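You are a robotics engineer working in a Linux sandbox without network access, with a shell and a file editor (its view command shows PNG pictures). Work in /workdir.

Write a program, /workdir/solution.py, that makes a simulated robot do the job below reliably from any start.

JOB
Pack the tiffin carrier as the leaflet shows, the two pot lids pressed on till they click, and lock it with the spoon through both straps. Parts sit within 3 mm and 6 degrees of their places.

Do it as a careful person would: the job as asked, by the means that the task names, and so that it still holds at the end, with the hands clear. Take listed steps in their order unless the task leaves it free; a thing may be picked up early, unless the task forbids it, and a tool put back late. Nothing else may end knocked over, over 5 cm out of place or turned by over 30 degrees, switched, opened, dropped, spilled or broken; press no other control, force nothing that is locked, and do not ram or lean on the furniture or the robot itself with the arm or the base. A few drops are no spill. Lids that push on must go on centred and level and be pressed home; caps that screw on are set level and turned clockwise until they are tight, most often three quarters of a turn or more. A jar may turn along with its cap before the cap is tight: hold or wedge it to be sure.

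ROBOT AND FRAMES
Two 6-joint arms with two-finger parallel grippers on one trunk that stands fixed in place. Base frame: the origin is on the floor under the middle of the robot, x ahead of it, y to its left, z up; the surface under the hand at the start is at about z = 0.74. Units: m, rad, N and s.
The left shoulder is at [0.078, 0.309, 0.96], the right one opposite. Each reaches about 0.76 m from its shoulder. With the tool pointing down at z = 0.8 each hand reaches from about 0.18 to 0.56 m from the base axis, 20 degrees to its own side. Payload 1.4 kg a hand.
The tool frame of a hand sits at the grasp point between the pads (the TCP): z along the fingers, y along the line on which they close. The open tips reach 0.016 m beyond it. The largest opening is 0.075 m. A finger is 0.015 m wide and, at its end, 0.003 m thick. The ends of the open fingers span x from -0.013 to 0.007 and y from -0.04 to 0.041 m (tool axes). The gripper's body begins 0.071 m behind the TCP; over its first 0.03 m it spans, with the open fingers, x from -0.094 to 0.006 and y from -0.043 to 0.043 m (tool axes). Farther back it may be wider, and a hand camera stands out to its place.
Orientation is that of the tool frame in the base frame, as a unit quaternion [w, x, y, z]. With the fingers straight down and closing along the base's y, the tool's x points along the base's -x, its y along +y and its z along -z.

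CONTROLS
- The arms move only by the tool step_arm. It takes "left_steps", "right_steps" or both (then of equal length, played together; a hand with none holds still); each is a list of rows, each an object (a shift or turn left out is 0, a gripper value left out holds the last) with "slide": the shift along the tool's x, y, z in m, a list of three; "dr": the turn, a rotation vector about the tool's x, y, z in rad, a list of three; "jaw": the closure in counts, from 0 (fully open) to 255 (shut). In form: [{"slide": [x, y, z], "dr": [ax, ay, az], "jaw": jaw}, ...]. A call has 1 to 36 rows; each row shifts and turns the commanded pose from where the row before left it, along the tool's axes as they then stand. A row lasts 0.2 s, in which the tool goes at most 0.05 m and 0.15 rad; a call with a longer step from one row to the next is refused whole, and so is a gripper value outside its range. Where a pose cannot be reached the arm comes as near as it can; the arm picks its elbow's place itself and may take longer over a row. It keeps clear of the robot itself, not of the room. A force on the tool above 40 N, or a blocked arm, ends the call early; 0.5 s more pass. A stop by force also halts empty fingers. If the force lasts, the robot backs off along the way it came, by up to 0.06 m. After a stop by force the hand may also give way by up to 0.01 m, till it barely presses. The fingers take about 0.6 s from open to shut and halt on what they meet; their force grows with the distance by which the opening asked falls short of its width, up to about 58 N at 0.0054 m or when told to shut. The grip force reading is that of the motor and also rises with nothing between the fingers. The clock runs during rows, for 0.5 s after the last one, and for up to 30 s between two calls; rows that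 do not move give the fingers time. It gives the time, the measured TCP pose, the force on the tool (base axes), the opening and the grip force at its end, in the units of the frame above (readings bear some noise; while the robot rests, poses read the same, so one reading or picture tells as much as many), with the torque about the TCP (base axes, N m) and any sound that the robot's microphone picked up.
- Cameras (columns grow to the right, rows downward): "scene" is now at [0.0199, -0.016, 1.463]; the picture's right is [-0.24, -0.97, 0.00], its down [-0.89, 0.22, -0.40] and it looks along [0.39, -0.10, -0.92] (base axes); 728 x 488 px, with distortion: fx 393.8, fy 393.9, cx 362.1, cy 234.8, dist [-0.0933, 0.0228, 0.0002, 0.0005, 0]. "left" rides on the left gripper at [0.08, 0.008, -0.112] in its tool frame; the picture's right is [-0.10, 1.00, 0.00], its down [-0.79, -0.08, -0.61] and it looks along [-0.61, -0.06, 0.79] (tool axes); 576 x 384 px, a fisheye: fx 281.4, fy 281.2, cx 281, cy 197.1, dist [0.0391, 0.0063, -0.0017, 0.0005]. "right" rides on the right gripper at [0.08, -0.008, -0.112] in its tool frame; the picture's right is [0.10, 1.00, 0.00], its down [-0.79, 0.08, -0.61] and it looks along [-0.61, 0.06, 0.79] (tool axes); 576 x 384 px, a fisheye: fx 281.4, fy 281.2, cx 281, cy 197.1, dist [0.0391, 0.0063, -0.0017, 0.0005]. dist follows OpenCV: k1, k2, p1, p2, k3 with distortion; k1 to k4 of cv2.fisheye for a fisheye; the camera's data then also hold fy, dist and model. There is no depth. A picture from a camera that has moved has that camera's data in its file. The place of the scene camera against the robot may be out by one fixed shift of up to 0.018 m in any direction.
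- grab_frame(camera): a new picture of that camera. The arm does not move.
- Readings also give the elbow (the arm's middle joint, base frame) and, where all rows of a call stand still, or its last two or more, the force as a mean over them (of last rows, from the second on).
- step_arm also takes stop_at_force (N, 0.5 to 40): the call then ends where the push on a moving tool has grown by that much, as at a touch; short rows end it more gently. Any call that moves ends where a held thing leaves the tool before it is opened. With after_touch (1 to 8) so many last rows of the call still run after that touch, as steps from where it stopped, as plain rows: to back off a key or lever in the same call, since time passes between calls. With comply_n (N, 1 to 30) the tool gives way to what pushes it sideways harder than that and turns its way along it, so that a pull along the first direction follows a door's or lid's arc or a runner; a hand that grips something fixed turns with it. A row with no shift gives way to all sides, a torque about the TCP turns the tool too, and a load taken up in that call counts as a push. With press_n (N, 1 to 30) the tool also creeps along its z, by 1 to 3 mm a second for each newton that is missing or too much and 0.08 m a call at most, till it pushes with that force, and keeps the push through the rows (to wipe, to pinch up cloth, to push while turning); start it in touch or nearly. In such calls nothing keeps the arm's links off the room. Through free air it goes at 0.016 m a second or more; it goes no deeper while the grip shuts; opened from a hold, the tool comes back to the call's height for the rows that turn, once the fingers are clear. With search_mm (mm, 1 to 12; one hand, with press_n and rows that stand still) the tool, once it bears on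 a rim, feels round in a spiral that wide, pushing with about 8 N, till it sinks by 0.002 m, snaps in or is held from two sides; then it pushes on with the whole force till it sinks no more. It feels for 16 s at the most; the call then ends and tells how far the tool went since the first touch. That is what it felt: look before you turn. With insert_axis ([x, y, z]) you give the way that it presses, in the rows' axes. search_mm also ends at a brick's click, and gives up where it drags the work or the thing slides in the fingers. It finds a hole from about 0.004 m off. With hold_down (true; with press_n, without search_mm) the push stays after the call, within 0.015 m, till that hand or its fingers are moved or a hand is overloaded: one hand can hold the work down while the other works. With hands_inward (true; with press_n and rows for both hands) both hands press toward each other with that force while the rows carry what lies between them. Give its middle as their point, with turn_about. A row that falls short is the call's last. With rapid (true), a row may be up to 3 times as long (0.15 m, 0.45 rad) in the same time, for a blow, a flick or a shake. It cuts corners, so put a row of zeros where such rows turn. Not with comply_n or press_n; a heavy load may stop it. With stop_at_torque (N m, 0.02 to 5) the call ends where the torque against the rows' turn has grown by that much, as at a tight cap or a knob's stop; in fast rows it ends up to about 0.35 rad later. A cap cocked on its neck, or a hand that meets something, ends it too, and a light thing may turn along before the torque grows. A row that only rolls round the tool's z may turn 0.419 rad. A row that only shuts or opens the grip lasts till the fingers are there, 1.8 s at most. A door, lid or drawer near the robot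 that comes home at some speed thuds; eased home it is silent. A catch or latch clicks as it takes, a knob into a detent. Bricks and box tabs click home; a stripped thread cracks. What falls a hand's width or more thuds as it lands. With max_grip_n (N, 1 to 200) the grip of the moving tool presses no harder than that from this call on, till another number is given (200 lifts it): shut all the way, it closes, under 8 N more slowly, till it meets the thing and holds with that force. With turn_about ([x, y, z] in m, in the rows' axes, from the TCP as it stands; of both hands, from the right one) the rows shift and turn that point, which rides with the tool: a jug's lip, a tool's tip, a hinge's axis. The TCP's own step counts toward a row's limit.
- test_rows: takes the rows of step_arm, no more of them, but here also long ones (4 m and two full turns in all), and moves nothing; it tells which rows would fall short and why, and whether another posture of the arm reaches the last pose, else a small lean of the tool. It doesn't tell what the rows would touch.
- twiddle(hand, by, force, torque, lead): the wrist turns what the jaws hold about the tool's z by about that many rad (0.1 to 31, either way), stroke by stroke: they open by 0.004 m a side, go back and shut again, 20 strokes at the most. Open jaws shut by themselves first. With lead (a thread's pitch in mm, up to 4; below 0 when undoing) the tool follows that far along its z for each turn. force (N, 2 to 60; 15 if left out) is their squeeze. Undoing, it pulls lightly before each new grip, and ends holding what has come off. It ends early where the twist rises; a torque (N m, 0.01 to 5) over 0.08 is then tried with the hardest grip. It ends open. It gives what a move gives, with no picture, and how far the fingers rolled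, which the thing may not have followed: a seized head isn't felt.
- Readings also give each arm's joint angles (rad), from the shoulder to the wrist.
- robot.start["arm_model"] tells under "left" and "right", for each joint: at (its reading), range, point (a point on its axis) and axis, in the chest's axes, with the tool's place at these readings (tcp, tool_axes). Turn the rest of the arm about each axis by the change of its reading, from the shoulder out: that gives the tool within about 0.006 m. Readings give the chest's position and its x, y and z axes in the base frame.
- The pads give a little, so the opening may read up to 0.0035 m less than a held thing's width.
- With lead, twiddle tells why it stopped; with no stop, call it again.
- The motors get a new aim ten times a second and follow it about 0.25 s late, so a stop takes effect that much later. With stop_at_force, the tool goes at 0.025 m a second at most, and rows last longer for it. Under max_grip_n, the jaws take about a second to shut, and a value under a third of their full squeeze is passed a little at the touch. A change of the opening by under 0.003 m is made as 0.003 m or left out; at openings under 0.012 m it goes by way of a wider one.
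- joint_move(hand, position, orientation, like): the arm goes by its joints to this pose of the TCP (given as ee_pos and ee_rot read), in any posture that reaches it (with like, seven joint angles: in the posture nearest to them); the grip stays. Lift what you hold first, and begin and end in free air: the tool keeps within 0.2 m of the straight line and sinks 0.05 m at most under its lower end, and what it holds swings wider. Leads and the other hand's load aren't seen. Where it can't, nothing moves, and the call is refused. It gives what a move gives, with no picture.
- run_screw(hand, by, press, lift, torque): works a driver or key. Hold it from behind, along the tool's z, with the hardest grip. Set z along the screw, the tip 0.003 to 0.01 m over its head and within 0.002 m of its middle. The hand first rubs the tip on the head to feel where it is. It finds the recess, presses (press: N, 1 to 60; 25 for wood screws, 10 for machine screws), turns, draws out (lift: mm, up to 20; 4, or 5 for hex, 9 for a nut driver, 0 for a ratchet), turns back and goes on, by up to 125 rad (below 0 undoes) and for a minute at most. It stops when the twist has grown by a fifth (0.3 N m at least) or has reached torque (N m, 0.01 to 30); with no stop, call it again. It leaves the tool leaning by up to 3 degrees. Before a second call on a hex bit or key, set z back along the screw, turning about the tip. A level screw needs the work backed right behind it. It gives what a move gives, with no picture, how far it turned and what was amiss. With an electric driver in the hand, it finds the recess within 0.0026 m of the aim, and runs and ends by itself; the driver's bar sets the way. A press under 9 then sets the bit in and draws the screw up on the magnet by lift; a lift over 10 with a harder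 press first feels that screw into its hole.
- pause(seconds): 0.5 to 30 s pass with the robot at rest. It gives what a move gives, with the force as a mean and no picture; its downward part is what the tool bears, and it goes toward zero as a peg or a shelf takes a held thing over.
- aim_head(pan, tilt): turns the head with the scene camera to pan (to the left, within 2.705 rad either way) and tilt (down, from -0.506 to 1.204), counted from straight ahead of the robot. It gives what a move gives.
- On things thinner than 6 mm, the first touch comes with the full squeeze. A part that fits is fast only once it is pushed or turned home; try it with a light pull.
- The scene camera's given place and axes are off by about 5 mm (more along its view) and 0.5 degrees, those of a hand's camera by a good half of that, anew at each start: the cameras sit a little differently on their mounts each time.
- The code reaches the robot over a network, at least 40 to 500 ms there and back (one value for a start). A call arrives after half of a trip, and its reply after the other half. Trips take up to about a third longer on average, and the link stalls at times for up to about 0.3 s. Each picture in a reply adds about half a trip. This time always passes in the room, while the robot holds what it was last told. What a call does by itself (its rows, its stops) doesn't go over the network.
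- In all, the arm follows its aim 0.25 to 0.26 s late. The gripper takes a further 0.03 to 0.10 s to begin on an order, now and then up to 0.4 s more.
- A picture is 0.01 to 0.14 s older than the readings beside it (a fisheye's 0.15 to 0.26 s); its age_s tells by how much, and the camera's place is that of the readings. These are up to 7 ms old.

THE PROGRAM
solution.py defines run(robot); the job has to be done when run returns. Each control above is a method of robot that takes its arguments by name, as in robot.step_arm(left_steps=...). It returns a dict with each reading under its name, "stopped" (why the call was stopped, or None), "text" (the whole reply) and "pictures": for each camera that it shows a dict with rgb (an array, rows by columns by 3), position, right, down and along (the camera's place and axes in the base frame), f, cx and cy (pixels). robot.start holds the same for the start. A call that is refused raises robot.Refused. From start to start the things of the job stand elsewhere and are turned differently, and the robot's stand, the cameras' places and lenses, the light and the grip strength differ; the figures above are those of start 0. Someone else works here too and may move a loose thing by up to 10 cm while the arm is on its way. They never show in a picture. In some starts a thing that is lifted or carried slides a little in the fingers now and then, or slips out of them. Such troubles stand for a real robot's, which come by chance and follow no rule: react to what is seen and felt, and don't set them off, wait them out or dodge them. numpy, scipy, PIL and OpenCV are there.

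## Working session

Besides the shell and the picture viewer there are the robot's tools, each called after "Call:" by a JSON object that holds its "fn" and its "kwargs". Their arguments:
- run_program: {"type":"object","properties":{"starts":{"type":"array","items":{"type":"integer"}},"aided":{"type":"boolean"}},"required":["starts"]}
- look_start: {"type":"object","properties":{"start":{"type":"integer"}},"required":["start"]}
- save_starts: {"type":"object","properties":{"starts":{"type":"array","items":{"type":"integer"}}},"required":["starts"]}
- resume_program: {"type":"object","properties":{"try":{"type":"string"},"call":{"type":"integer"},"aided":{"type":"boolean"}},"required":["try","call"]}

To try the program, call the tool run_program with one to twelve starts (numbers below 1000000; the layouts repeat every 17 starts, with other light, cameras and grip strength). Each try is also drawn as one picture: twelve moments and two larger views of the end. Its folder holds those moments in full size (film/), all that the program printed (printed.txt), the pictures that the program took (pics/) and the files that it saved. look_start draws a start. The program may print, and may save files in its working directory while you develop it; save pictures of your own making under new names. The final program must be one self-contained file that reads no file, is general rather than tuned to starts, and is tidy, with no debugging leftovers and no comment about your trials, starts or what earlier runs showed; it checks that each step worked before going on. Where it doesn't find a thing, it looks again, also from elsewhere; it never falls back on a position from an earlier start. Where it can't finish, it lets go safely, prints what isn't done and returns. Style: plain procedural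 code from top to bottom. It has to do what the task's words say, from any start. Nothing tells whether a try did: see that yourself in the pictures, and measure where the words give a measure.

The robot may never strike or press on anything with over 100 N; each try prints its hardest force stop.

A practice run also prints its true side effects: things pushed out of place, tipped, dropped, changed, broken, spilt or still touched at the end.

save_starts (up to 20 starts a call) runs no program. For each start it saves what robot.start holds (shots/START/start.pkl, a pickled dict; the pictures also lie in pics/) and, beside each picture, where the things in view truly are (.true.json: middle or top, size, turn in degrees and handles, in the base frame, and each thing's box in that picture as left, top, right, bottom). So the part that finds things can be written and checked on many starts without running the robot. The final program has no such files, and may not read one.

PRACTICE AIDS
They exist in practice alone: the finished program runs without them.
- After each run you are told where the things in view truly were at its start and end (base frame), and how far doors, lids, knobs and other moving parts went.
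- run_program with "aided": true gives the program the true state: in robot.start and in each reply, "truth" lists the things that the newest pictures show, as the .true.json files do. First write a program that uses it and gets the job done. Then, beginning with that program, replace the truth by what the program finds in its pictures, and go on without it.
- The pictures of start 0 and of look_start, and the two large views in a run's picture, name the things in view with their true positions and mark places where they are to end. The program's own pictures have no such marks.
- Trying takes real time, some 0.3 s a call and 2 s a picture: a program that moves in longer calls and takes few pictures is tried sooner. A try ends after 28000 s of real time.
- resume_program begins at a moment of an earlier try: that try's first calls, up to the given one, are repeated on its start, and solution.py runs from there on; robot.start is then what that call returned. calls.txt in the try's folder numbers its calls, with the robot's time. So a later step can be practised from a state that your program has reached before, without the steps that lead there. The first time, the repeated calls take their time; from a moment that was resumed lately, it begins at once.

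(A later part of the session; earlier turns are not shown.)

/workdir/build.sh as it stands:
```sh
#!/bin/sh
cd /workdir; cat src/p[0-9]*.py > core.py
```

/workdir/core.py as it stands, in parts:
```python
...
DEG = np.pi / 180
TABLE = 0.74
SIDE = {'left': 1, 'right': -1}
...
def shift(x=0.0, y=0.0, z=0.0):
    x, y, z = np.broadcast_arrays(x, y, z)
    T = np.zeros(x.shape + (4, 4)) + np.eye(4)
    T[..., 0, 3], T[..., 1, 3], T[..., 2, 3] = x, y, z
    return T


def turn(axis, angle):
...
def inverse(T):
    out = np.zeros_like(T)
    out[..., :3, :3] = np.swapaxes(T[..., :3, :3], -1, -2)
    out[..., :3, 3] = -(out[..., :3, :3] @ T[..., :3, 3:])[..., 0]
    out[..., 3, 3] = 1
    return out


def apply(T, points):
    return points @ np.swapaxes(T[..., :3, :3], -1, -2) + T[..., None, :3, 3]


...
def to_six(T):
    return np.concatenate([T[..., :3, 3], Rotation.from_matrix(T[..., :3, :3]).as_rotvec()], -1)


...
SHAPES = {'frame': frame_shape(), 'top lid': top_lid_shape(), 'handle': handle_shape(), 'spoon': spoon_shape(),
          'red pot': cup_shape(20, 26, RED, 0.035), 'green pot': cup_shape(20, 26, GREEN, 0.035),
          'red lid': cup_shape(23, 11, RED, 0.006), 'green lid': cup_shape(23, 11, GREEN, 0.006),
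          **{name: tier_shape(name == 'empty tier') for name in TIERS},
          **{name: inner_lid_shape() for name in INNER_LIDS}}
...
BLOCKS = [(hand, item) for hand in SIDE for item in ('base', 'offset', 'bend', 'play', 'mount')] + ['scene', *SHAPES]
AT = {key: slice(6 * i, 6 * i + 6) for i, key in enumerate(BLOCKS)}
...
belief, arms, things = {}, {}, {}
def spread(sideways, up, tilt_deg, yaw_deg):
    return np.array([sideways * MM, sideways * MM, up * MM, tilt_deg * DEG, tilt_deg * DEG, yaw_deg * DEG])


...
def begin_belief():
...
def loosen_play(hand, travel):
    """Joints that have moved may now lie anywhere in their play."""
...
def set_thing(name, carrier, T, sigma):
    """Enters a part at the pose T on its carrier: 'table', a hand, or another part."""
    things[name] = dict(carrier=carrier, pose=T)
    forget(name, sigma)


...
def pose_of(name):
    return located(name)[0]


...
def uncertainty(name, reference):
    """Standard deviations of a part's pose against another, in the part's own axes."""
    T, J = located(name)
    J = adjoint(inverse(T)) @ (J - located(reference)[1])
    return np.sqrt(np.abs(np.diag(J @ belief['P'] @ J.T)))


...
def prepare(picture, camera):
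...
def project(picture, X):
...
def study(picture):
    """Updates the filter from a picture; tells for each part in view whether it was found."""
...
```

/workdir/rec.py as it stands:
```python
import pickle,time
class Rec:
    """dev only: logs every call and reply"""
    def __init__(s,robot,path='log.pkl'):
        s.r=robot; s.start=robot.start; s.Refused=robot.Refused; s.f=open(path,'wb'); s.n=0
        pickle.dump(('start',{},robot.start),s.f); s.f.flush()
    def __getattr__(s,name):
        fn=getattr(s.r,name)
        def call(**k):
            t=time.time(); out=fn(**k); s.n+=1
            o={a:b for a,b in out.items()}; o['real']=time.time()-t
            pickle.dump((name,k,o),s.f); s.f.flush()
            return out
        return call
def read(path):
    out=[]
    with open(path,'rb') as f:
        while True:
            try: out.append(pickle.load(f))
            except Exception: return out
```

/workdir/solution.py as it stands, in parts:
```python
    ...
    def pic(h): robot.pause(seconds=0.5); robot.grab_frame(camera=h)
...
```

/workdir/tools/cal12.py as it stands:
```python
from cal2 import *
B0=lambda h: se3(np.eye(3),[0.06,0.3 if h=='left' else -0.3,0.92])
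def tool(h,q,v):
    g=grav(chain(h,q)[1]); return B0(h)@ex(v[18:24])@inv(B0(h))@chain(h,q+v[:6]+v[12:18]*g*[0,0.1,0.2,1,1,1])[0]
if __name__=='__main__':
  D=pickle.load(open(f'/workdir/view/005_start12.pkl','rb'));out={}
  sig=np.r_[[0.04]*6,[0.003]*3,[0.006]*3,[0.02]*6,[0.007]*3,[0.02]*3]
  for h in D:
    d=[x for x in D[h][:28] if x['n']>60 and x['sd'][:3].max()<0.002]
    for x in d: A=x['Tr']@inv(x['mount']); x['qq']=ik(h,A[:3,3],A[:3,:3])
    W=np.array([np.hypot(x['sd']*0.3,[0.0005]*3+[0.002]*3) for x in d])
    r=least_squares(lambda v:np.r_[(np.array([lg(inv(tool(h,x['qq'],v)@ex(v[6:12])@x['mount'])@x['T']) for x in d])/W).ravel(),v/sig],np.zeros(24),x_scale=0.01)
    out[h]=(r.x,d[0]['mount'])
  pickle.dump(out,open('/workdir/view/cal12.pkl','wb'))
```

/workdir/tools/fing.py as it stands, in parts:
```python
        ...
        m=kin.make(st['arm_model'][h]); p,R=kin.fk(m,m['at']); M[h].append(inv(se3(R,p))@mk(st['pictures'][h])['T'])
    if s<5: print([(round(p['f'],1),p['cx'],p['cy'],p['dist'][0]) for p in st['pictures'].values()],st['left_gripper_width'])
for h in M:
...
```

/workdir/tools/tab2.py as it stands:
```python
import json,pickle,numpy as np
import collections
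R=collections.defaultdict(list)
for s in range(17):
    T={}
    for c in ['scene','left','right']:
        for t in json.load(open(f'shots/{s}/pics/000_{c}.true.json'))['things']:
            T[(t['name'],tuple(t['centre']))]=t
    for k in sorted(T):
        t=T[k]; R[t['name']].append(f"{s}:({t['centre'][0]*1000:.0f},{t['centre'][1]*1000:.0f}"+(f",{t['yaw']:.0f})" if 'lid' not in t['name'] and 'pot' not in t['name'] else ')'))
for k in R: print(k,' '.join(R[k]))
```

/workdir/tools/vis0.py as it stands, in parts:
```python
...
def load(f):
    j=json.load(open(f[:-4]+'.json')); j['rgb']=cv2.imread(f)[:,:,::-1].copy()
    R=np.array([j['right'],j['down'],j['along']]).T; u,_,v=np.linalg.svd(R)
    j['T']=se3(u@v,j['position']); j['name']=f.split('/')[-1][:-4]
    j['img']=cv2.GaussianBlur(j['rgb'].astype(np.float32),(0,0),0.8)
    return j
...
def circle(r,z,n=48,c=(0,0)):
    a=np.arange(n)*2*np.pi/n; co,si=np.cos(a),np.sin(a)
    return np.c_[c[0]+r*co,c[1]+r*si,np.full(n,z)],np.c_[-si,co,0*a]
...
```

```bash
cd /workdir; cat shots/12/pics/000_scene.true.json | head -150; ls shots/12 shots/12/pics; python tools/tab2.py | head -60
```

```text
{"time_s": 0.0, "things": [{"name": "tiffin frame", "centre": [0.424, -0.16, 0.854], "size": [0.124, 0.124, 0.228], "yaw": -97.0, "tilt": 0, "foot_top_z": [0.74, 0.968], "box": [355, 138, 433, 239]}, {"name": "rice tier", "centre": [0.494, -0.006, 0.765], "size": [0.132, 0.113, 0.051], "yaw": -94.0, "tilt": 0, "foot_top_z": [0.74, 0.791], "box": [292, 162, 338, 220]}, {"name": "inner lid", "centre": [0.248, -0.329, 0.747], "size": [0.103, 0.103, 0.015], "yaw": -173.0, "tilt": 0, "foot_top_z": [0.74, 0.755], "box": [467, 248, 522, 300]}, {"name": "curry tier", "centre": [0.567, 0.172, 0.765], "size": [0.132, 0.113, 0.051], "yaw":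 -116.0, "tilt": 0, "foot_top_z": [0.74, 0.791], "box": [183, 154, 223, 207]}, {"name": "inner lid", "centre": [0.412, -0.447, 0.747], "size": [0.103, 0.103, 0.015], "yaw": -84.0, "tilt": 0, "foot_top_z": [0.74, 0.755], "box": [494, 172, 543, 214]}, {"name": "chapati tier", "centre": [0.307, 0.014, 0.765], "size": [0.132, 0.113, 0.051], "yaw": -93.0, "tilt": 0, "foot_top_z": [0.74, 0.791], "box": [272, 244, 347, 311]}, {"name": "inner lid", "centre": [0.5, -0.315, 0.747], "size": [0.103, 0.103, 0.015], "yaw": -96.0, "tilt": 0, "foot_top_z": [0.74, 0.755], "box": [428, 151, 471, 190]}, {"name": "empty tier", "centre": [0.312, 0.181, 0.765], "size": [0.132, 0.113, 0.051], "yaw": -96.0, "tilt": 0, "foot_top_z": [0.74, 0.791], "box": [179, 259, 254, 327]}, {"name": "green chutney pot", "centre": [0.197, 0.211, 0.753], "size": [0.04, 0.04, 0.026], "yaw": 7.0, "tilt": 0, "foot_top_z": [0.74, 0.766], "box": [197, 347, 224, 369]}, {"name": "red pickle pot", "centre": [0.473, 0.321, 0.753], "size": [0.04, 0.04, 0.026], "yaw": -23.0, "tilt": 0, "foot_top_z": [0.74, 0.766], "box": [136, 223, 162, 247]}, {"name": "top lid", "centre": [0.328, -0.618, 0.75], "size": [0.113, 0.113, 0.021], "yaw": 29.0, "tilt": 0, "foot_top_z": [0.74, 0.761], "box": [581, 188, 593, 223]}, {"name": "carrying handle", "centre": [0.284, -0.147, 0.764], "size": [0.138, 0.03, 0.049], "yaw": -99.0, "tilt": 0, "foot_top_z": [0.74, 0.789], "box": [361, 262, 435, 285]}, {"name": "locking spoon", "centre": [0.526, -0.502, 0.756], "size": [0.185, 0.028, 0.006], "yaw": -107.0, "tilt": 0, "foot_top_z": [0.753, 0.759], "box": [504, 138, 564, 149]}, {"name": "green pot lid", "centre": [0.231, -0.442, 0.745], "size": [0.046, 0.046, 0.011], "yaw": 72.0, "tilt": 0, "foot_top_z": [0.74, 0.751], "box": [540, 256, 565, 281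]}, {"name": "red pot lid", "centre": [0.541, -0.199, 0.745], "size": [0.046, 0.046, 0.011], "yaw": 178.0, "tilt": 0, "foot_top_z": [0.74, 0.751], "box": [380, 153, 402, 173]}, {"name": "tiffin leaflet", "centre": [0.7, -0.223, 0.873], "size": [0.42, 0.193, 0.265], "yaw": -95.0, "tilt": 0, "foot_top_z": [0.74, 1.005], "box": [274, -11, 486, 151]}]}shots/12:
pics
start.pkl

shots/12/pics:
000_left.json
000_left.png
000_left.true.json
000_right.json
000_right.png
000_right.true.json
000_scene.json
000_scene.png
000_scene.true.json
carrying handle 0:(314,-90,-87) 1:(281,5,-88) 2:(377,-58,-96) 3:(586,-65,-97) 4:(364,-74,-96) 5:(381,-97,-85) 6:(261,-25,-92) 7:(400,-108,109) 8:(310,-113,-103) 9:(298,-141,-84) 10:(297,-66,-87) 11:(322,-107,-89) 12:(284,-147,-99) 13:(337,-93,-94) 14:(295,0,-90) 15:(268,-71,-94) 16:(335,-146,-100)
chapati tier 0:(330,77,-94) 1:(312,178,29) 2:(298,141,10) 3:(363,147,3) 4:(325,99,179) 5:(402,59,175) 6:(342,149,-8) 7:(310,85,-108) 8:(281,134,175) 9:(346,23,-89) 10:(259,93,-83) 11:(306,70,-108) 12:(307,14,-93) 13:(390,75,-90) 14:(324,171,-110) 15:(325,88,-88) 16:(308,23,155)
curry tier 0:(524,210,106) 1:(490,315,-90) 2:(517,282,151) 3:(554,324,-87) 4:(524,259,-93) 5:(582,208,-89) 6:(492,312,-89) 7:(548,211,-90) 8:(569,199,8) 9:(481,190,-105) 10:(490,315,-90) 11:(459,229,-95) 12:(567,172,-116) 13:(720,169,-126) 14:(467,351,-92) 15:(547,224,147) 16:(549,163,90)
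empty tier 0:(355,225,4) 1:(300,342,-2) 2:(320,291,-8) 3:(333,320,-171) 4:(335,289,-134) 5:(412,231,-166) 6:(334,335,-80) 7:(324,273,171) 8:(314,303,-30) 9:(337,210,-89) 10:(288,369,15) 11:(286,270,59) 12:(312,181,-96) 13:(303,238,-99) 14:(263,346,1) 15:(298,243,-86) 16:(317,216,-95)
green chutney pot 0:(399,351) 1:(465,425) 2:(408,405) 3:(700,353) 4:(653,272) 5:(566,329) 6:(616,330) 7:(447,324) 8:(609,324) 9:(224,107) 10:(610,276) 11:(601,186) 12:(197,211) 13:(427,311) 14:(626,331) 15:(405,313) 16:(658,303)
green pot lid 0:(220,36) 1:(193,-183) 2:(313,26) 3:(308,36) 4:(253,-51) 5:(304,-48) 6:(347,-126) 7:(240,-71) 8:(232,-114) 9:(244,-12) 10:(536,-20) 11:(220,-71) 12:(231,-442) 13:(283,51) 14:(237,14) 15:(241,-380) 16:(262,-111)
inner lid 0:(256,-259) 0:(408,-381) 0:(494,-246) 1:(288,-135) 1:(401,-310) 1:(533,-135) 2:(336,-205) 2:(468,-347) 2:(509,-207) 3:(369,-321) 3:(385,-148) 3:(698,-267) 4:(278,-490) 4:(340,-322) 4:(518,-242) 5:(374,-261) 5:(379,-410) 5:(554,-246) 6:(266,-244) 6:(405,-284) 6:(464,-141) 7:(333,-267) 7:(466,-439) 7:(706,-368) 8:(353,-460) 8:(363,-271) 8:(496,-281) 9:(279,-450) 9:(294,-295) 9:(490,-317) 10:(254,-245) 10:(405,-171) 10:(423,-319) 11:(344,-262) 11:(428,-415) 11:(528,-250) 12:(248,-329) 12:(412,-447) 12:(500,-315) 13:(383,-251) 13:(475,-391) 13:(518,-256) 14:(381,-301) 14:(405,-163) 14:(546,15) 15:(342,-262) 15:(448,-412) 15:(525,-255) 16:(334,-307) 16:(412,-454) 16:(530,-289)
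locking spoon 0:(534,-476,-72) 1:(501,-385,-91) 2:(580,-391,-91) 3:(553,-370,-91) 4:(595,-414,-88) 5:(582,-446,-119) 6:(514,-363,-79) 7:(564,-433,-86) 8:(529,-466,-102) 9:(535,-496,-73) 10:(516,-320,-92) 11:(558,-462,-91) 12:(526,-502,-107) 13:(597,-457,-94) 14:(556,-321,-83) 15:(624,-439,-126) 16:(569,-463,-98)
red pickle pot 0:(668,288) 1:(632,327) 3:(634,461) 4:(746,332) 5:(711,227) 6:(618,426) 7:(540,376) 8:(411,170) 9:(649,165) 10:(424,427) 11:(506,391) 12:(473,321) 13:(637,324) 14:(651,516) 15:(478,368) 16:(597,316)
red pot lid 0:(197,-39) 1:(197,-21) 2:(318,-319) 3:(264,-31) 4:(264,-130) 5:(301,-122) 6:(529,-39) 7:(529,-62) 8:(249,-316) 9:(197,-145) 10:(212,-23) 11:(218,-150) 12:(541,-199) 13:(268,-213) 14:(190,-63) 15:(211,-206) 16:(594,-153)
rice tier 0:(498,46,-90) 1:(539,62,-99) 2:(505,119,-90) 3:(550,150,-90) 4:(503,103,-92) 5:(601,56,-91) 6:(500,150,-90) 7:(534,58,-88) 8:(500,50,-90) 9:(491,3,-89) 10:(494,154,-91) 11:(505,64,-91) 12:(494,-6,-94) 13:(538,94,-109) 14:(507,173,-62) 15:(499,51,-82) 16:(515,12,-88)
sealing ring 0:(345,480,-90) 4:(395,530,-90) 5:(445,480,-90) 7:(395,480,-90) 8:(345,480,-90) 13:(395,480,-90)
tiffin frame 0:(441,-110,-86) 1:(391,5,-90) 2:(508,-58,-177) 3:(459,4,-87) 4:(465,-51,-91) 5:(510,-100,-90) 6:(409,-2,-98) 7:(546,-228,-4) 8:(426,-100,99) 9:(419,-148,-90) 10:(408,2,-94) 11:(423,-101,176) 12:(424,-160,-97) 13:(455,-102,-94) 14:(397,-20,-92) 15:(410,-107,-89) 16:(466,-149,-91)
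top lid 0:(269,-502) 1:(359,-447) 2:(400,-553) 3:(453,-486) 4:(474,-508) 5:(404,-591) 6:(317,-489) 7:(300,-542) 8:(392,-621) 9:(391,-619) 10:(276,-432) 11:(418,-600) 12:(328,-618) 13:(371,-550) 14:(412,-442) 15:(466,-548) 16:(397,-667)
spoon rest 1:(501,-381,-91) 3:(553,-365,-91) 6:(513,-358,-79) 9:(534,-492,-73) 10:(516,-315,-92) 11:(558,-458,-91) 14:(555,-316,-83) 16:(569,-459,-98)
tiffin leaflet 12:(700,-223,-95)
```

```bash
cd /workdir; cat tools/rect.py; cat tools/rect3.py | head -50; ls view; cat tools/mont.py
```

```text
from cal12 import *
import cal0
from rec import read
CAL=pickle.load(open('/workdir/view/cal12.pkl','rb'))
def mk(p):
    j=dict(p); R=np.array([j['right'],j['down'],j['along']]).T; u,_,v=np.linalg.svd(R)
    j['T']=se3(u@v,j['position']); j['img']=cv2.GaussianBlur(j['rgb'].astype(np.float32),(0,0),0.8); return j
def getpics(run):
    L=read(f'/workdir/runs/{run}/log.pkl'); out=[];last=None
    for n,k,o in L[1:]:
        if n=='grab_frame':
            h=k['camera']; j=mk(o['pictures'][h]); j['r']=last; j['h']=h; v,mount=CAL[h]
            A=j['T']@inv(mount); q=ik(h,A[:3,3],A[:3,:3])
            j['Tc']=tool(h,q,v)@ex(v[6:12])@mount; j['tool']={g:tool(g,np.delete(last[g+'_joint angles'],2),CAL[g][0]) for g in('left','right')}
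            out.append(j)
        else: last=o
    return out
def rect(pic,T,O,ax,ur,vr,off=0,s=4,grid=10,gain=0.7):
    # O object pose; ax=(i,j,k): image right=i, up=j, plane k=off ; ranges mm
    u=np.arange(ur[0],ur[1],1/s); v=np.arange(vr[1],vr[0],-1/s); U,V=np.meshgrid(u,v)
    P=np.zeros(U.shape+(3,)); P[...,ax[0]]=U;P[...,ax[1]]=V;P[...,ax[2]]=off
    uv=project(pic,ap(inv(T)@O,P/1000)); im=cv2.remap(pic['rgb'][:,:,::-1].copy(),uv[...,0].astype(np.float32),uv[...,1].astype(np.float32),cv2.INTER_CUBIC)
    im=(255*(im/255.)**gain).astype(np.uint8); o=im.copy()
    for g in range(int(np.ceil(ur[0]/grid))*grid,int(ur[1]),grid):
        x=int((g-ur[0])*s); cv2.line(o,(x,0),(x,len(o)),(0,255,255),1)
        if g%(2*grid)==0: cv2.putText(im,str(g),(x-8,10),0,0.35,(0,0,255),1);cv2.putText(o,str(g),(x-8,10),0,0.35,(0,0,255),1)
    for g in range(int(np.ceil(vr[0]/grid))*grid,int(vr[1]),grid):
        y=int((vr[1]-g)*s); cv2.line(o,(0,y),(o.shape[1],y),(0,255,255),1)
        if g%(2*grid)==0: cv2.putText(im,str(g),(0,y+4),0,0.35,(0,0,255),1);cv2.putText(o,str(g),(0,y+4),0,0.35,(0,0,255),1)
    return cv2.addWeighted(im,0.75,o,0.25,0)
def sheet(ims,W=1600,f='/workdir/view/a.png'):
    x=y=hh=0; pos=[]
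    for im in ims:
        if x+im.shape[1]>W: x=0;y+=hh+4;hh=0
        pos.append((x,y)); x+=im.shape[1]+4; hh=max(hh,im.shape[0])
    S=np.zeros((y+hh,W,3),np.uint8)
    for im,(x,y) in zip(ims,pos): S[y:y+im.shape[0],x:x+im.shape[1]]=im
    cv2.imwrite(f,S)
if __name__=='__main__':
    P=[p for p in getpics('006_start12') if p['h']=='left'][3:]
    ims=[rect(P[8],P[8]['Tc'],P[8]['tool']['right'],(0,2,1),(-150,110),(-260,30),0,2.4),rect(P[10],P[10]['Tc'],P[10]['tool']['right'],(1,2,0),(-70,70),(-260,30),-60,2.4),rect(P[0],P[0]['Tc'],P[0]['tool']['right'],(1,2,0),(-90,90),(-260,30),0,2.4)]
    # hull slices
    for grp in (P[0:6],P[6:12]):
      for z in (0,-15,-30,-45,-60,-68,-80,-100):
        u=np.arange(-110,30,1.);v=np.arange(-90,90,1.);U,V=np.meshgrid(u,v);X=np.stack([U,V,0*U+z],-1)/1000; m=np.zeros(U.shape)
        for p in grp:
            uv=project(p,ap(inv(p['Tc'])@p['tool']['right'],X)); g=sample(p['img'][:,:,1].copy(),uv); bg=np.percentile(p['img'][:150,330:,1],50); m+=(g>0.7*bg)&(uv[...,1]>0)
        im=cv2.cvtColor((255*np.clip(m/2,0,1)).astype(np.uint8),cv2.COLOR_GRAY2BGR); k=m==0
        print(z,U[k].min(),U[k].max(),V[k].min(),V[k].max()) if k.any() else 0
        im[::10,::10]=(0,0,255); im[90,:]=im[:,110]=(0,200,0); ims.append(cv2.resize(im,None,fx=1.35,fy=1.35))
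    sheet(ims[:3]+[np.zeros((1,150,3),np.uint8)]+ims[3:],1560)
from rect2 import *
tl=O(0.328,-0.618,30); il=O(0.412,-0.447,0); ch=O(0.307,0.014,-93); cu=O(0.567,0.172,-116)
ims=[r(p4('023_right'),sp,(0,1,2),(-100,100),(-22,22),17,7.5,5),r(R6[11],sp,(0,2,1),(-100,100),(-8,30),0,7.5,5)]
ims+=[r(p4('080_left'),em,(0,1,2),(-72,72),(-60,60),50.5,4,5),r(p4('083_left'),em,(0,1,2),(-40,40),(-60,60),10,4,5),r(p4('090_left'),ch,(0,1,2),(-72,72),(-60,60),36,4,5)]
ims+=[r(p4('087_left'),em,(0,2,1),(-72,72),(-25,65),-11,4,5),r(R6[12],O(0.328,-0.618,-155),(0,2,1),(-65,65),(-25,35),0,4,5),r(p4('097_left'),O(0.473,0.321,90),(0,2,1),(-30,30),(-10,35),0,5,5)]
ims+=[r(R6[6],O(0.307,0.014,15),(0,2,1),(-70,70),(-10,65),0,4,5),r(p4('047_right'),O(0.412,-0.447,75),(0,2,1),(-55,55),(-25,30),0,4,5),r(R6[8],O(0.494,-0.006,-35),(0,2,1),(-65,65),(-10,65),0,4,5)]
sheet(ims,1600)
005_start12.pkl
005_start29.pkl
a.png
b.png
cal12.pkl
cam4.pkl
m0.png
m12.png
m6.png
import cv2,glob,numpy as np,sys
# mont.py run cam i0 i1 [cols] [scale]
run=glob.glob(f'/workdir/runs/{int(sys.argv[1]):03d}_*')[0]
f=sorted(glob.glob(f'{run}/pics/*{sys.argv[2] if sys.argv[2]!="any" else ""}.png'),key=lambda x:int(x.split('/')[-1].split('_')[0]))
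f=f[int(sys.argv[3]):int(sys.argv[4])]
cols=int(sys.argv[5]) if len(sys.argv)>5 else 3
sc=float(sys.argv[6]) if len(sys.argv)>6 else 1
ims=[]
for x in f:
    im=cv2.imread(x)
    if 'scene' not in x: im=im[::-1,::-1]
    im=cv2.resize(im,(int(576*sc),int(384*sc)),interpolation=cv2.INTER_CUBIC)
    im=(255*(im/255.)**0.75).astype(np.uint8)
    cv2.putText(im,x.split('/')[-1][:-4],(5,15),0,0.5,(0,255,255),1); ims.append(im)
while len(ims)%cols: ims.append(ims[0]*0)
cv2.imwrite('/workdir/view/a.png',np.vstack([np.hstack(ims[i:i+cols]) for i in range(0,len(ims),cols)]))
```

View /workdir/runs/004_start12/pics/009_right.png

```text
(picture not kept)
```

```bash
cd /workdir; cat > tools/dev.py <<'EOF'
import sys,json,pickle,time,glob
sys.path.insert(0,'/workdir')
import numpy as np, cv2
import core as C
from core import *
from rec import read
np.set_printoptions(precision=2,suppress=True,linewidth=170)
NAMES={'tiffin frame':'frame','green chutney pot':'green pot','red pickle pot':'red pot','carrying handle':'handle','locking spoon':'spoon','green pot lid':'green lid','red pot lid':'red lid'}
def truth_list(items):
    out={};n=0
    for t in items:
        name=NAMES.get(t['name'],t['name'])
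        if name=='inner lid': n+=1; name=f'inner lid {n}'
        if name in SHAPES and 'centre' in t:
            out[name]=shift(t['centre'][0],t['centre'][1],t['foot_top_z'][0]-TABLE)@turn('z',t['yaw']*DEG)
    return out
def layout(start):
    items=[]
    for s in range(start%17,51,17):
        for f in sorted(glob.glob(f'/workdir/shots/{s}/pics/*.true.json'),reverse=True):
            for t in json.load(open(f))['things']:
                if not any(u['name']==t['name'] and np.hypot(u['centre'][0]-t['centre'][0],u['centre'][1]-t['centre'][1])<0.02 for u in items): items.append(t)
    return items
def set_arms(o):
    for h in SIDE:
        q=np.delete(o[h+'_joint angles'],2)
        T=shift(*o[h+'_ee_pos']); w,x,y,z=o[h+'_ee_rot']; T[:3,:3]=Rotation.from_quat([x,y,z,w]).as_matrix()
        if h in arms and 'q' in arms[h] and belief: loosen_play(h,q-arms[h]['q'])
        arms.setdefault(h,dict(load=np.zeros(3),load_at=np.zeros(3)))
        arms[h].update(q=q,width=o[h+'_gripper_width'])
def draw(pic,verdict,scale=2,allthings=False):
    im=cv2.resize((255*(pic['rgb'][:,:,::-1]/255.)**0.7).astype(np.uint8),None,fx=scale,fy=scale,interpolation=cv2.INTER_CUBIC)
    for name,f in verdict.items():
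        uv=project(pic,apply(f['pose'],f['edges'][:,:3]))
        for p,h in zip(uv,f['hits']):
            col=((0,255,0) if h>0.5 else (0,0,255)) if f.get('good',True) else ((255,255,0) if h>0.5 else (255,0,255))
            cv2.circle(im,tuple(((p+0.5)*scale*16-8).round().astype(int)),16,col,-1,cv2.LINE_AA,4)
    if 'clear' in pic:
        m=cv2.resize(pic['clear'],None,fx=scale,fy=scale,interpolation=cv2.INTER_NEAREST); cs,_=cv2.findContours(m,cv2.RETR_LIST,cv2.CHAIN_APPROX_SIMPLE); cv2.drawContours(im,cs,-1,(0,160,255),1)
    return im if pic['camera']=='scene' else im[::-1,::-1].copy()
def sheet(ims,W=1730,f='/workdir/view/a.png'):
    x=y=hh=0; pos=[]
    for im in ims:
        if x+im.shape[1]>W: x=0;y+=hh+2;hh=0
        pos.append((x,y)); x+=im.shape[1]; hh=max(hh,im.shape[0])
    S=np.zeros((y+hh,max(p[0]+im.shape[1] for p,im in zip(pos,ims)),3),np.uint8)
    for im,(x,y) in zip(ims,pos): S[y:y+im.shape[0],x:x+im.shape[1]]=im
    cv2.imwrite(f,S)
def label(im,s): cv2.putText(im,str(s),(5,16),0,0.55,(0,255,255),1); return im
EOF
cat > tools/t1.py <<'EOF'
from dev import *
run=sys.argv[1]; show=[int(a) for a in sys.argv[2:]]
L=read(f'/workdir/runs/{run}/log.pkl'); tr=truth_list(layout(12))
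begin_belief(); set_arms(L[0][2]); r=np.random.default_rng(1)
for n,T in tr.items():
    set_thing(n,'table',T@shift(*r.normal(0,0.004,2))@turn('z',r.normal(0,0.03)),spread(8,0.3,0.1,4 if 'period' in SHAPES[n] else 0.01))
ims=[];i=0
for n,k,o in L:
    if n!='grab_frame': set_arms(o)
    for cam,p in (o.get('pictures') or {}).items():
        p=prepare(p,cam); t=time.time(); v=study(p)
        print(i,cam,'%.2fs'%(time.time()-t),' '.join(f"{a[:3]}{a[-1]}{'' if f['good'] else '!'}:{f['share']:.2f}/{f['surprise']:.0f}" for a,f in v.items()))
        if i in show: ims.append(label(draw(p,v,1.5),i))
        i+=1
for n,T in tr.items(): print(n,to_six(inverse(shift(z=TABLE)@T)@pose_of(n))*np.r_[[1e3]*3,[57.3]*3],uncertainty(n,'table')*np.r_[[1e3]*3,[57.3]*3])
for k in BLOCKS[:11]: print(k,belief['x'][AT[k]]*1e3,np.sqrt(np.diag(belief['P'])[AT[k]])*1e3)
if ims: sheet(ims)
EOF
sh build.sh; cd tools; python t1.py 005_start12 0 1 2 5 2>&1 | cut -c1-230 | tail -110
```

```text
11 right 0.08s hane:0.94/1 inn1:1.00/0 frae:0.90/1 char:0.98/0 inn2:0.96/1 topd:1.00/1 inn3:0.93/1 spon:0.98/1 ricr:0.90/0 empr:1.00/0 curr:0.99/0 gred:0.73/0 redd:1.00/0 redt:0.95/1
12 right 0.08s inn1:1.00/1 hane:0.74/1 topd:1.00/1 inn2:0.98/0 spon:1.00/0 inn3:0.96/0 char:0.97/0 empr:0.91/0 curr:0.95/0 gred:0.66/0 redd:1.00/0 redt:0.89/1
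13 right 0.07s topd:1.00/1 inn1:0.99/0 inn2:1.00/0 spon:0.99/0 hane:0.94/0 frae:1.00/0 inn3:0.93/0 char:0.97/1 empr:0.90/1 gred:0.67/1 redd:1.00/0 gret:1.00/1 redt:0.71/1
14 right 0.06s hane:1.00/0 frae:0.92/1 char:1.00/1 ricr:0.98/0 inn3:0.98/1 empr:0.91/0 curr:0.99/1 redd:1.00/0 gret:0.93/1
15 right 0.07s inn1:1.00/1 hane:0.74/0 frae:0.94/1 inn2:0.98/0 spon:0.90/0 inn3:0.95/0 char:0.96/1 ricr:0.87/0 empr:0.96/1 redd:1.00/0 gret:1.00/1
16 right 0.06s spon:0.99/1 topd:1.00/1 inn2:1.00/1 inn1:1.00/0 frae:0.97/1 inn3:1.00/0 hane:0.95/0 gred:0.60/1
17 right 0.06s hane:0.97/0 frae:0.80/1 char:1.00/1 inn3:1.00/1 ricr:0.93/0 empr:1.00/0 curr:0.94/1 redd:0.95/0 gret:0.88/0 redt:1.00/1
18 right 0.05s hane:0.93/1 frae:0.94/0 inn1:1.00/1 inn3:1.00/0 char:1.00/0 ricr:0.97/1 redd:1.00/0
19 right 0.04s topd:1.00/1 inn2:1.00/1 inn1:0.90/2 spon:1.00/1 gred!:0.50/2
20 right 0.07s inn2:0.95/0 inn1:0.92/0 spon:1.00/0 inn3:0.90/0 hane:0.91/1 frae:0.83/0 char:1.00/1 empr:0.57/1 redd:1.00/0 redt:0.93/1
21 right 0.05s topd:1.00/2 inn1:1.00/2 inn2:1.00/1 spon:1.00/1 inn3:1.00/0 gred:0.69/1 gret:0.91/2
22 right 0.05s inn2:0.94/1 spon:0.99/1 inn1:0.89/0 inn3:0.93/0 frae:0.87/0 gred!:0.32/0 redd:1.00/0
23 right 0.05s topd:1.00/0 inn2:0.96/1 inn1:1.00/0 spon:1.00/0 inn3:1.00/0 gred:0.61/1
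24 right 0.06s inn2:0.91/1 spon:0.98/0 inn1:0.91/0 inn3:0.91/1 hane:0.88/0 char:1.00/1 gred:0.63/1
25 right 0.06s topd:1.00/0 inn2:0.96/0 spon:1.00/0 inn1:1.00/0 inn3:1.00/0 empr:0.63/1 gred:0.61/0 gret:0.74/2
26 right 0.08s spon:1.00/1 inn2:0.91/1 inn1:0.89/1 inn3:0.98/1 frae:0.88/3 hane:0.85/1 ricr:1.00/0 char:1.00/1 empr!:0.36/0 curr:0.72/0 gret:0.60/0 redt:0.85/0
27 right 0.05s inn1:1.00/0 topd:1.00/1 hane:0.80/2 spon:1.00/0 gred:0.80/0
28 right 0.06s inn1:0.92/0 inn2:1.00/1 hane:0.93/0 frae:0.91/1 ricr:0.84/0 gred:0.58/0 redd:1.00/0
29 right 0.08s topd:1.00/0 inn1:0.92/0 inn2:0.92/0 spon:1.00/0 hane:0.92/0 inn3:0.90/0 frae:0.94/0 char:1.00/0 ricr:1.00/0 gred!:0.45/0 empr:0.59/1 curr!:0.54/0 redt:0.99/1
30 right 0.08s topd:1.00/5 inn1:0.94/1 inn2:0.92/0 spon:1.00/0 hane:0.93/0 inn3:0.91/0 frae:0.91/0 char:1.00/0 ricr:1.00/0 gred:0.58/0 empr:0.64/0 curr!:0.52/0 redt:1.00/0
31 right 0.08s topd:1.00/2 inn1:0.92/0 inn2:0.92/0 spon:1.00/0 hane:0.86/0 inn3:0.90/0 frae:0.90/0 char:1.00/0 ricr:1.00/0 gred:0.60/0 empr:0.63/0 curr!:0.52/0 redt:1.00/0
32 right 0.08s topd:1.00/1 inn1:0.93/1 inn2:0.91/0 spon:1.00/0 hane:0.91/0 inn3:0.91/0 frae:0.93/0 char:1.00/0 ricr:1.00/0 gred!:0.54/0 empr:0.64/0 curr:0.56/0 redt:0.96/0
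33 right 0.08s topd:1.00/1 inn1:0.92/0 inn2:0.92/0 spon:1.00/0 hane:0.89/0 inn3:0.91/0 frae:0.93/0 char:1.00/0 ricr:1.00/0 gred:0.60/0 empr:0.65/0 curr!:0.50/0 redt:1.00/0
34 right 0.08s topd:1.00/3 inn1:0.93/1 inn2:0.92/0 spon:1.00/0 hane:0.86/0 inn3:0.91/0 frae:0.93/0 char:0.97/0 ricr:1.00/0 gred:0.58/0 empr:0.63/0 curr!:0.50/0 redt:1.00/0
35 right 0.08s topd:1.00/3 inn1:0.92/0 inn2:0.92/0 spon:1.00/0 hane:0.91/0 inn3:0.91/0 frae:0.93/0 char:1.00/0 ricr:1.00/0 gred:0.62/0 empr:0.64/0 curr!:0.50/0 redt:1.00/0
36 right 0.08s topd:1.00/3 inn1:0.92/1 inn2:0.90/0 spon:1.00/0 hane:0.91/0 inn3:0.89/0 frae:0.93/0 char:1.00/0 ricr:0.95/0 gred!:0.52/0 empr:0.57/0 curr:0.64/0 redt:0.96/0
37 right 0.08s topd:1.00/0 inn1:0.92/0 inn2:0.92/0 spon:1.00/0 hane:0.89/0 inn3:0.90/0 frae:0.90/0 char:1.00/0 ricr:1.00/0 gred:0.59/0 empr:0.61/0 curr:0.56/0 redt:0.96/0
38 right 0.09s topd:1.00/0 inn1:0.93/0 inn2:0.92/0 spon:1.00/0 hane:0.90/0 inn3:0.90/0 frae:0.90/0 char:1.00/0 ricr:1.00/0 gred:0.57/0 empr:0.67/0 curr:0.62/0 redt:0.96/0
39 right 0.08s topd:1.00/2 inn1:0.92/0 inn2:0.92/0 spon:1.00/0 hane:0.89/0 inn3:0.89/0 frae:0.90/0 char:0.99/0 ricr:1.00/0 gred!:0.52/0 empr:0.61/0 curr:0.66/0 redt:1.00/0
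40 right 0.08s topd:1.00/0 inn1:0.92/1 inn2:0.92/0 spon:1.00/0 hane:0.93/0 inn3:0.91/0 frae:0.91/0 char:1.00/0 ricr:1.00/0 gred:0.68/0 empr:0.62/0 curr:0.61/0 redt:0.93/0
41 right 0.08s topd:1.00/1 inn1:0.93/1 inn2:0.93/0 spon:0.96/0 hane:0.86/0 inn3:0.90/0 frae:0.88/0 char:1.00/0 ricr:1.00/0 gred!:0.59/0 empr:0.65/0 curr!:0.54/0 redt:0.97/0
42 right 0.08s topd:1.00/2 inn1:0.92/1 inn2:0.90/0 spon:1.00/0 hane:0.85/0 inn3:0.90/0 frae:0.88/0 char:1.00/0 ricr:1.00/0 gred!:0.50/0 empr:0.64/0 curr:0.56/0 redt:1.00/0
43 right 0.08s topd:1.00/0 inn1:0.93/0 inn2:0.91/0 spon:1.00/0 hane:0.91/0 inn3:0.91/0 frae:0.88/0 char:1.00/0 ricr:1.00/0 gred!:0.46/0 empr:0.60/0 curr!:0.50/0 redt:1.00/0
44 right 0.08s topd:1.00/1 inn1:0.93/1 inn2:0.90/0 spon:1.00/0 hane:0.93/0 inn3:0.91/0 frae:0.88/0 char:1.00/0 ricr:1.00/0 gred!:0.48/0 empr:0.60/0 curr!:0.55/0 redt:0.97/0
45 right 0.07s topd:1.00/5 inn1:0.93/0 inn2:0.91/0 spon:1.00/0 hane:0.92/0 inn3:0.91/0 frae:0.88/0 char:1.00/0 ricr:1.00/0 gred!:0.63/0 empr:0.61/0 curr!:0.53/0 redt:1.00/0
46 right 0.08s topd:1.00/2 inn1:0.93/0 inn2:0.90/0 spon:1.00/0 hane:0.90/0 inn3:0.91/0 frae:0.88/0 char:1.00/0 ricr:1.00/0 gred!:0.37/0 empr:0.60/0 curr!:0.52/0 redt:0.97/0
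47 right 0.08s topd:1.00/5 inn1:0.92/2 inn2:0.92/0 spon:1.00/0 hane:0.88/0 inn3:0.90/0 frae:0.94/0 char:1.00/0 ricr:1.00/0 gred!:0.37/0 empr:0.61/0 curr!:0.53/0 redt:0.97/0
48 right 0.08s topd:1.00/6 inn1:0.93/1 inn2:0.92/0 spon:1.00/0 hane:0.88/0 inn3:0.89/0 frae:0.90/0 char:1.00/0 ricr:1.00/0 gred!:0.45/0 empr:0.63/0 curr:0.60/0 redt:1.00/0
49 right 0.08s topd:1.00/3 inn1:0.93/0 inn2:0.91/0 spon:1.00/0 hane:0.89/0 inn3:0.91/0 frae:0.91/0 char:1.00/0 ricr:1.00/0 gred!:0.53/0 empr:0.62/0 curr:0.61/0 redt:1.00/0
50 right 0.08s topd:1.00/2 inn1:0.92/1 inn2:0.91/0 spon:1.00/0 hane:0.91/0 inn3:0.90/0 frae:0.90/0 char:0.97/0 ricr:1.00/0 gred!:0.50/0 empr:0.61/0 curr:0.67/0 redt:0.97/0
51 right 0.08s topd:1.00/7 inn1:0.93/0 inn2:0.90/0 spon:1.00/0 hane:0.88/0 inn3:0.92/0 frae:0.90/0 char:1.00/0 ricr:1.00/0 gred!:0.52/0 empr:0.62/0 curr:0.67/0 redt:1.00/0
52 right 0.08s topd:1.00/1 inn1:0.92/0 inn2:0.91/0 spon:1.00/0 hane:0.90/0 frae:0.90/0 inn3:0.91/0 char:1.00/0 ricr:1.00/0 gred:0.61/0 empr:0.60/0 curr:0.65/0 redt:1.00/0
53 right 0.08s topd:1.00/0 inn1:0.93/0 inn2:0.91/0 spon:1.00/0 hane:0.88/0 frae:0.90/0 inn3:0.91/0 char:1.00/0 ricr:1.00/0 gred:0.62/0 empr:0.67/0 curr:0.73/0 redt:1.00/0
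54 right 0.07s topd:1.00/0 inn1:0.92/0 inn2:0.92/0 spon:1.00/0 hane:0.86/0 frae:0.90/0 inn3:0.89/0 char:1.00/0 ricr:1.00/0 gred!:0.50/0 empr:0.67/0 curr:0.65/0 redt:1.00/0
55 right 0.08s topd:1.00/6 inn1:0.92/0 inn2:0.91/0 spon:1.00/0 hane:0.88/0 frae:0.90/0 inn3:0.89/0 char:1.00/0 ricr:1.00/0 gred!:0.48/0 empr:0.64/0 curr:0.72/0 redt:0.96/0
56 right 0.07s topd:1.00/2 inn1:0.93/0 inn2:0.91/0 spon:1.00/0 hane:0.88/0 frae:0.87/0 inn3:0.89/0 char:1.00/0 ricr:1.00/0 gred!:0.60/0 empr:0.64/0 curr:0.67/0 redt:1.00/0
57 right 0.07s topd:1.00/0 inn1:0.92/0 inn2:0.91/0 spon:1.00/0 hane:0.88/0 frae:0.87/0 inn3:0.90/0 char:1.00/0 ricr:1.00/0 gred!:0.49/0 empr:0.63/0 curr:0.65/0 redt:1.00/0
58 right 0.08s topd:1.00/1 inn1:0.93/2 inn2:0.92/0 spon:1.00/0 hane:0.88/0 frae:0.90/0 inn3:0.92/0 char:1.00/0 ricr:1.00/0 gred:0.63/0 empr:0.61/0 curr:0.61/0 redt:1.00/0
59 right 0.08s topd:1.00/0 inn1:0.93/2 inn2:0.91/0 spon:1.00/0 hane:0.92/0 inn3:0.88/0 frae:0.87/0 char:1.00/0 ricr:1.00/0 gred!:0.40/0 empr:0.62/0 curr:0.65/0 redt:1.00/0
60 right 0.08s topd:1.00/0 inn1:0.94/0 inn2:0.92/0 spon:1.00/0 hane:0.91/0 inn3:0.87/0 frae:0.93/0 char:1.00/0 ricr:1.00/0 gred:0.64/0 empr:0.59/0 curr:0.59/0 redt:1.00/0
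61 right 0.07s topd:1.00/0 inn1:0.93/0 inn2:0.92/0 spon:1.00/0 hane:0.94/0 inn3:0.89/0 frae:0.94/0 char:0.99/0 ricr:1.00/0 gred!:0.54/0 empr:0.60/0 curr:0.58/0 redt:1.00/0
62 right 0.07s topd:1.00/0 inn1:0.92/1 inn2:0.92/0 spon:1.00/0 hane:0.90/0 inn3:0.90/0 frae:0.94/0 char:1.00/0 ricr:1.00/0 gred!:0.51/0 empr:0.63/0 curr!:0.52/0 redt:0.93/0
63 right 0.07s topd:1.00/1 inn1:0.92/0 inn2:0.92/0 spon:1.00/0 hane:0.93/0 inn3:0.90/0 frae:0.94/0 char:1.00/0 ricr:1.00/0 gred!:0.45/0 empr:0.63/0 curr!:0.54/0 redt:1.00/0
64 right 0.06s topd:1.00/0 inn1:0.92/0 inn2:0.92/0 spon:1.00/0 hane:0.94/0 inn3:0.90/0 frae:0.94/0 char:1.00/0 ricr:1.00/0 gred!:0.59/0 empr:0.65/0 curr!:0.54/0 redt:1.00/0
65 right 0.06s topd:1.00/3 inn1:0.92/0 inn2:0.92/0 spon:1.00/0 hane:0.92/0 inn3:0.89/0 frae:0.94/0 char:1.00/0 ricr:1.00/0 gred!:0.46/0 empr:0.66/0 curr:0.57/0 redt:1.00/0
66 right 0.07s topd:1.00/3 inn1:0.92/0 inn2:0.92/0 spon:1.00/0 hane:0.93/0 inn3:0.89/0 frae:0.94/0 char:1.00/0 ricr:1.00/0 gred!:0.38/0 empr:0.66/0 curr:0.56/0 redt:1.00/0
67 right 0.07s topd:1.00/1 inn1:0.93/1 inn2:0.91/0 spon:1.00/0 hane:0.93/0 inn3:0.90/0 frae:0.94/0 char:1.00/0 ricr:1.00/0 gred:0.59/0 empr:0.63/0 curr:0.59/0 redt:1.00/0
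68 right 0.08s topd:1.00/2 inn1:0.92/0 inn2:0.92/0 spon:1.00/0 hane:0.91/0 inn3:0.91/0 frae:0.93/0 char:1.00/0 ricr:1.00/0 gred:0.57/0 empr:0.62/0 curr:0.55/0 redt:0.97/0
69 left 0.09s empr:1.00/2 char:0.93/0 curr:0.88/4 hane:0.93/0 ricr:1.00/0 inn1:0.95/1 inn2:0.99/1 spon:0.98/0 topd:1.00/1 gret:0.67/0 redt:1.00/2 gred:1.00/1
70 left 0.08s empr:1.00/1 char:1.00/0 hane:0.94/1 ricr:1.00/1 curr:0.96/0 frae:0.86/0 inn1:0.92/2 inn3:0.98/0 inn2:0.96/0 spon:0.99/0 topd:1.00/0 redt:0.97/1 gred:1.00/0
71 left 0.05s empr:1.00/2 curr:1.00/2 redt:1.00/0
72 left 0.09s char:1.00/0 empr:1.00/1 hane:1.00/0 frae:0.86/3 ricr:1.00/2 curr:1.00/1 inn1:0.91/2 inn3:1.00/0 inn2:0.96/0 spon:1.00/0 topd:1.00/0 gret!:0.32/0 redd:1.00/0 gred:1.00/0 redt:1.00/1
73 left 0.07s empr:0.99/0 char:1.00/2 hane:0.98/1 ricr:1.00/0 frae:0.93/3 curr:1.00/0 inn1:0.91/2 inn3:0.96/0 inn2:0.97/0 spon:1.00/0 gret!:0.18/0 redd:0.95/0
74 left 0.06s char:1.00/1 hane:0.93/0 ricr:0.97/2 frae:0.93/2 curr:0.98/1 inn3:0.95/0 inn2:0.93/0 spon:0.96/0 redd:1.00/0
75 left 0.06s empr:1.00/1 char:1.00/1 hane:0.96/2 ricr:1.00/1 curr:0.99/1 frae:0.91/1 inn1:0.90/1 inn3:0.94/0 redd:0.93/0 gred:1.00/0
76 left 0.06s char:1.00/1 empr:1.00/0 hane:1.00/1 ricr:0.96/1 frae:0.92/1 curr:1.00/0 inn3:0.94/0 inn2:1.00/0 spon:1.00/0 redd:0.96/0
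77 left 0.07s empr:0.99/2 curr:1.00/3 char:1.00/3 ricr:0.99/0 frae:0.94/1 hane:0.96/0 inn3:0.98/0 inn1:0.91/0 spon:1.00/1 inn2:0.92/0 gret:0.72/1 redd:1.00/0
78 left 0.05s empr:0.99/1 char:0.99/1 ricr:1.00/4 curr:0.99/0 hane:0.85/1 frae:0.87/0 gret:0.67/0
79 left 0.04s empr:1.00/0 curr:1.00/1 ricr:1.00/0 redt:1.00/1 gret:0.69/1
80 left 0.07s empr:0.96/0 char:1.00/1 curr:0.98/1 ricr:1.00/1 hane:0.89/2 frae:0.86/1 inn1:0.89/0 inn3:0.91/0 inn2:0.93/1 spon:0.98/0 gret:0.71/0 redd:1.00/0 gred:0.92/0
81 left 0.05s empr:0.98/1 char:1.00/1 ricr:1.00/1 curr:0.98/0 frae:0.90/1 inn3:0.90/0 redd:1.00/0
82 left 0.09s empr:0.99/0 char:1.00/4 hane:0.97/2 ricr:0.99/0 frae:0.82/1 curr:1.00/0 inn1:0.94/1 inn3:0.96/0 inn2:0.95/0 spon:0.99/0 topd:1.00/0 gret:0.65/0 redt:1.00/0 redd:1.00/0 gred:1.00/0
83 left 0.08s empr:1.00/0 char:0.97/0 curr:1.00/0 ricr:1.00/1 hane:0.84/1 frae:0.85/0 inn1:0.97/0 inn3:0.87/0 inn2:0.97/0 spon:0.99/0 topd:1.00/0 redt:0.97/1 gred:1.00/0
84 left 0.06s empr:0.97/0 char:0.99/1 ricr:1.00/1 hane:0.92/2 curr:1.00/0 frae:0.84/0 inn1:0.92/0 inn2:1.00/0 redd:0.96/0 gred:1.00/0
85 left 0.06s empr:0.97/2 char:0.99/5 curr:1.00/2 ricr:1.00/1 hane:0.74/2 inn1:0.93/1 inn2:0.89/0 gred:0.95/0
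86 left 0.07s empr:0.96/1 char:0.96/2 hane:0.87/0 curr:1.00/0 frae:0.95/0 inn3:0.89/0 inn2:0.93/0 spon:1.00/0 redt:1.00/1
87 left 0.06s empr:0.99/1 char:1.00/0 curr:0.97/1 ricr:0.90/0 inn1:0.94/1 gret:0.91/0 topd:1.00/0 redt:0.93/1 gred:1.00/1
88 left 0.06s empr:1.00/1 char:0.98/3 hane:0.91/1 frae:0.89/1 inn3:0.93/1 gret:0.58/0 spon:0.93/0 redd:1.00/0
89 left 0.07s empr:1.00/1 char:0.94/1 ricr:1.00/0 hane:0.89/0 inn1:0.93/1 inn2:0.89/0 gret!:0.53/0 spon:1.00/0 topd:1.00/0 gred:1.00/0
90 left 0.08s empr:0.98/2 char:0.98/2 curr:1.00/1 ricr:1.00/0 hane:0.75/0 frae:0.89/1 inn1:0.94/2 inn3:0.98/0 inn2:0.96/0 spon:1.00/0 topd:1.00/0 redt:0.97/0 redd:1.00/0 gred:1.00/0
91 left 0.06s empr:0.95/0 char:0.97/2 hane:0.94/0 ricr:0.86/1 curr:0.99/1 frae:0.91/0 inn3:1.00/0 redt:0.92/0 redd:1.00/0
92 left 0.06s empr:1.00/2 char:0.97/0 ricr:1.00/1 hane:0.56/0 curr:1.00/1 frae:0.89/0 redd:1.00/0
93 left 0.05s empr:1.00/0 char:1.00/1 gret:0.97/1 topd:1.00/0 redt:0.93/2
94 left 0.06s empr:0.97/1 char:1.00/2 ricr:0.96/2 hane:0.94/1 curr:0.99/0 gret:0.57/0 redt:0.91/0
frame [ 1.23  2.7   0.88  0.45 -0.21  1.47] [1.73 1.69 0.09 0.03 0.03 0.25]
rice tier [ 0.23  3.   -0.85  0.07  0.22  0.19] [1.8  1.77 0.11 0.05 0.05 0.25]
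inner lid 1 [-2.28  1.44  1.12 -0.2  -0.14  0.63] [1.89 1.76 0.12 0.04 0.04 0.01]
curry tier [-1.3   2.96 -0.6   0.11  0.29  0.66] [1.73 2.29 0.15 0.05 0.05 0.26]
inner lid 2 [ 2.06  1.83  0.87 -0.15  0.05 -0.83] [1.69 2.22 0.12 0.04 0.04 0.01]
chapati tier [ 0.32  2.5  -0.39 -0.05  0.2   0.36] [1.69 1.78 0.1  0.04 0.03 0.25]
inner lid 3 [ 1.21  2.21  0.59 -0.2  -0.12  0.01] [1.85 1.85 0.11 0.04 0.04 0.01]
empty tier [-0.48  3.09 -0.63  0.05  0.51  0.66] [1.7  2.12 0.13 0.04 0.05 0.25]
green pot [ 2.36 -0.91  0.19  0.    0.02 -0.3 ] [2.25 1.74 0.19 0.1  0.1  0.01]
red pot [2.67 1.19 0.52 0.19 0.03 0.37] [2.59 1.71 0.16 0.09 0.09 0.01]
top lid [ 1.83 -2.69 -0.72 -0.53 -0.01 -0.65] [2.53 1.99 0.16 0.04 0.04 0.01]
handle [ 0.74  2.74  0.49  0.15 -0.16 -0.13] [1.7  1.69 0.1  0.04 0.03 0.25]
spoon [ 0.65  2.94 -0.6   0.   -0.14  0.27] [2.1  2.16 0.16 0.09 0.05 0.25]
green lid [-1.35 -2.84 -0.22  0.02 -0.02 -1.17] [1.69 2.24 0.15 0.1  0.1  0.01]
red lid [-2.91  1.12 -0.68  0.01 -0.07 -0.17] [1.72 1.9  0.14 0.1  0.1  0.01]
('left', 'base') [ -5.12   1.27   0.79   2.86 -22.17  -0.36] [ 2.51  2.12  0.81  1.87  2.19 11.71]
('left', 'offset') [ -5.25  10.44  -5.7  -33.06 -16.27  17.27] [11.27  2.83  8.77  2.83  1.83  5.97]
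('left', 'bend') [10.    9.56  7.04 10.71 14.36  9.4 ] [12.    2.54  8.05  2.97  5.3  10.96]
('left', 'play') [ 0. -0. -0.  0.  0. -0.] [3.03 2.02 2.02 3.57 4.05 4.04]
('left', 'mount') [ 0.03  0.71 -2.29 -1.84  5.01  2.77] [0.76 0.39 0.62 1.45 3.72 4.67]
('right', 'base') [  7.37  -0.96   0.41   2.86 -21.82  18.22] [ 1.9   2.1   0.74  1.17  1.9  11.19]
('right', 'offset') [-9.76 13.72  5.85 10.43 23.04 -5.15] [10.75  2.52  6.1   2.52  1.59  5.98]
('right', 'bend') [10.    3.58  2.49 10.71 15.64 12.15] [12.    3.03  5.78  2.38  5.04 10.69]
('right', 'play') [-0.  0.  0.  0. -0. -0.] [5.77 3.92 3.85 7.09 8.1  7.75]
('right', 'mount') [-2.48 -0.62 -0.3   0.91 -1.41  1.55] [0.76 0.31 0.55 1.4  3.66 4.64]
scene [ 0.93 -3.47 -8.48 -4.27  0.88 -5.19] [2.31 1.86 0.82 1.39 2.1  3.86]
```

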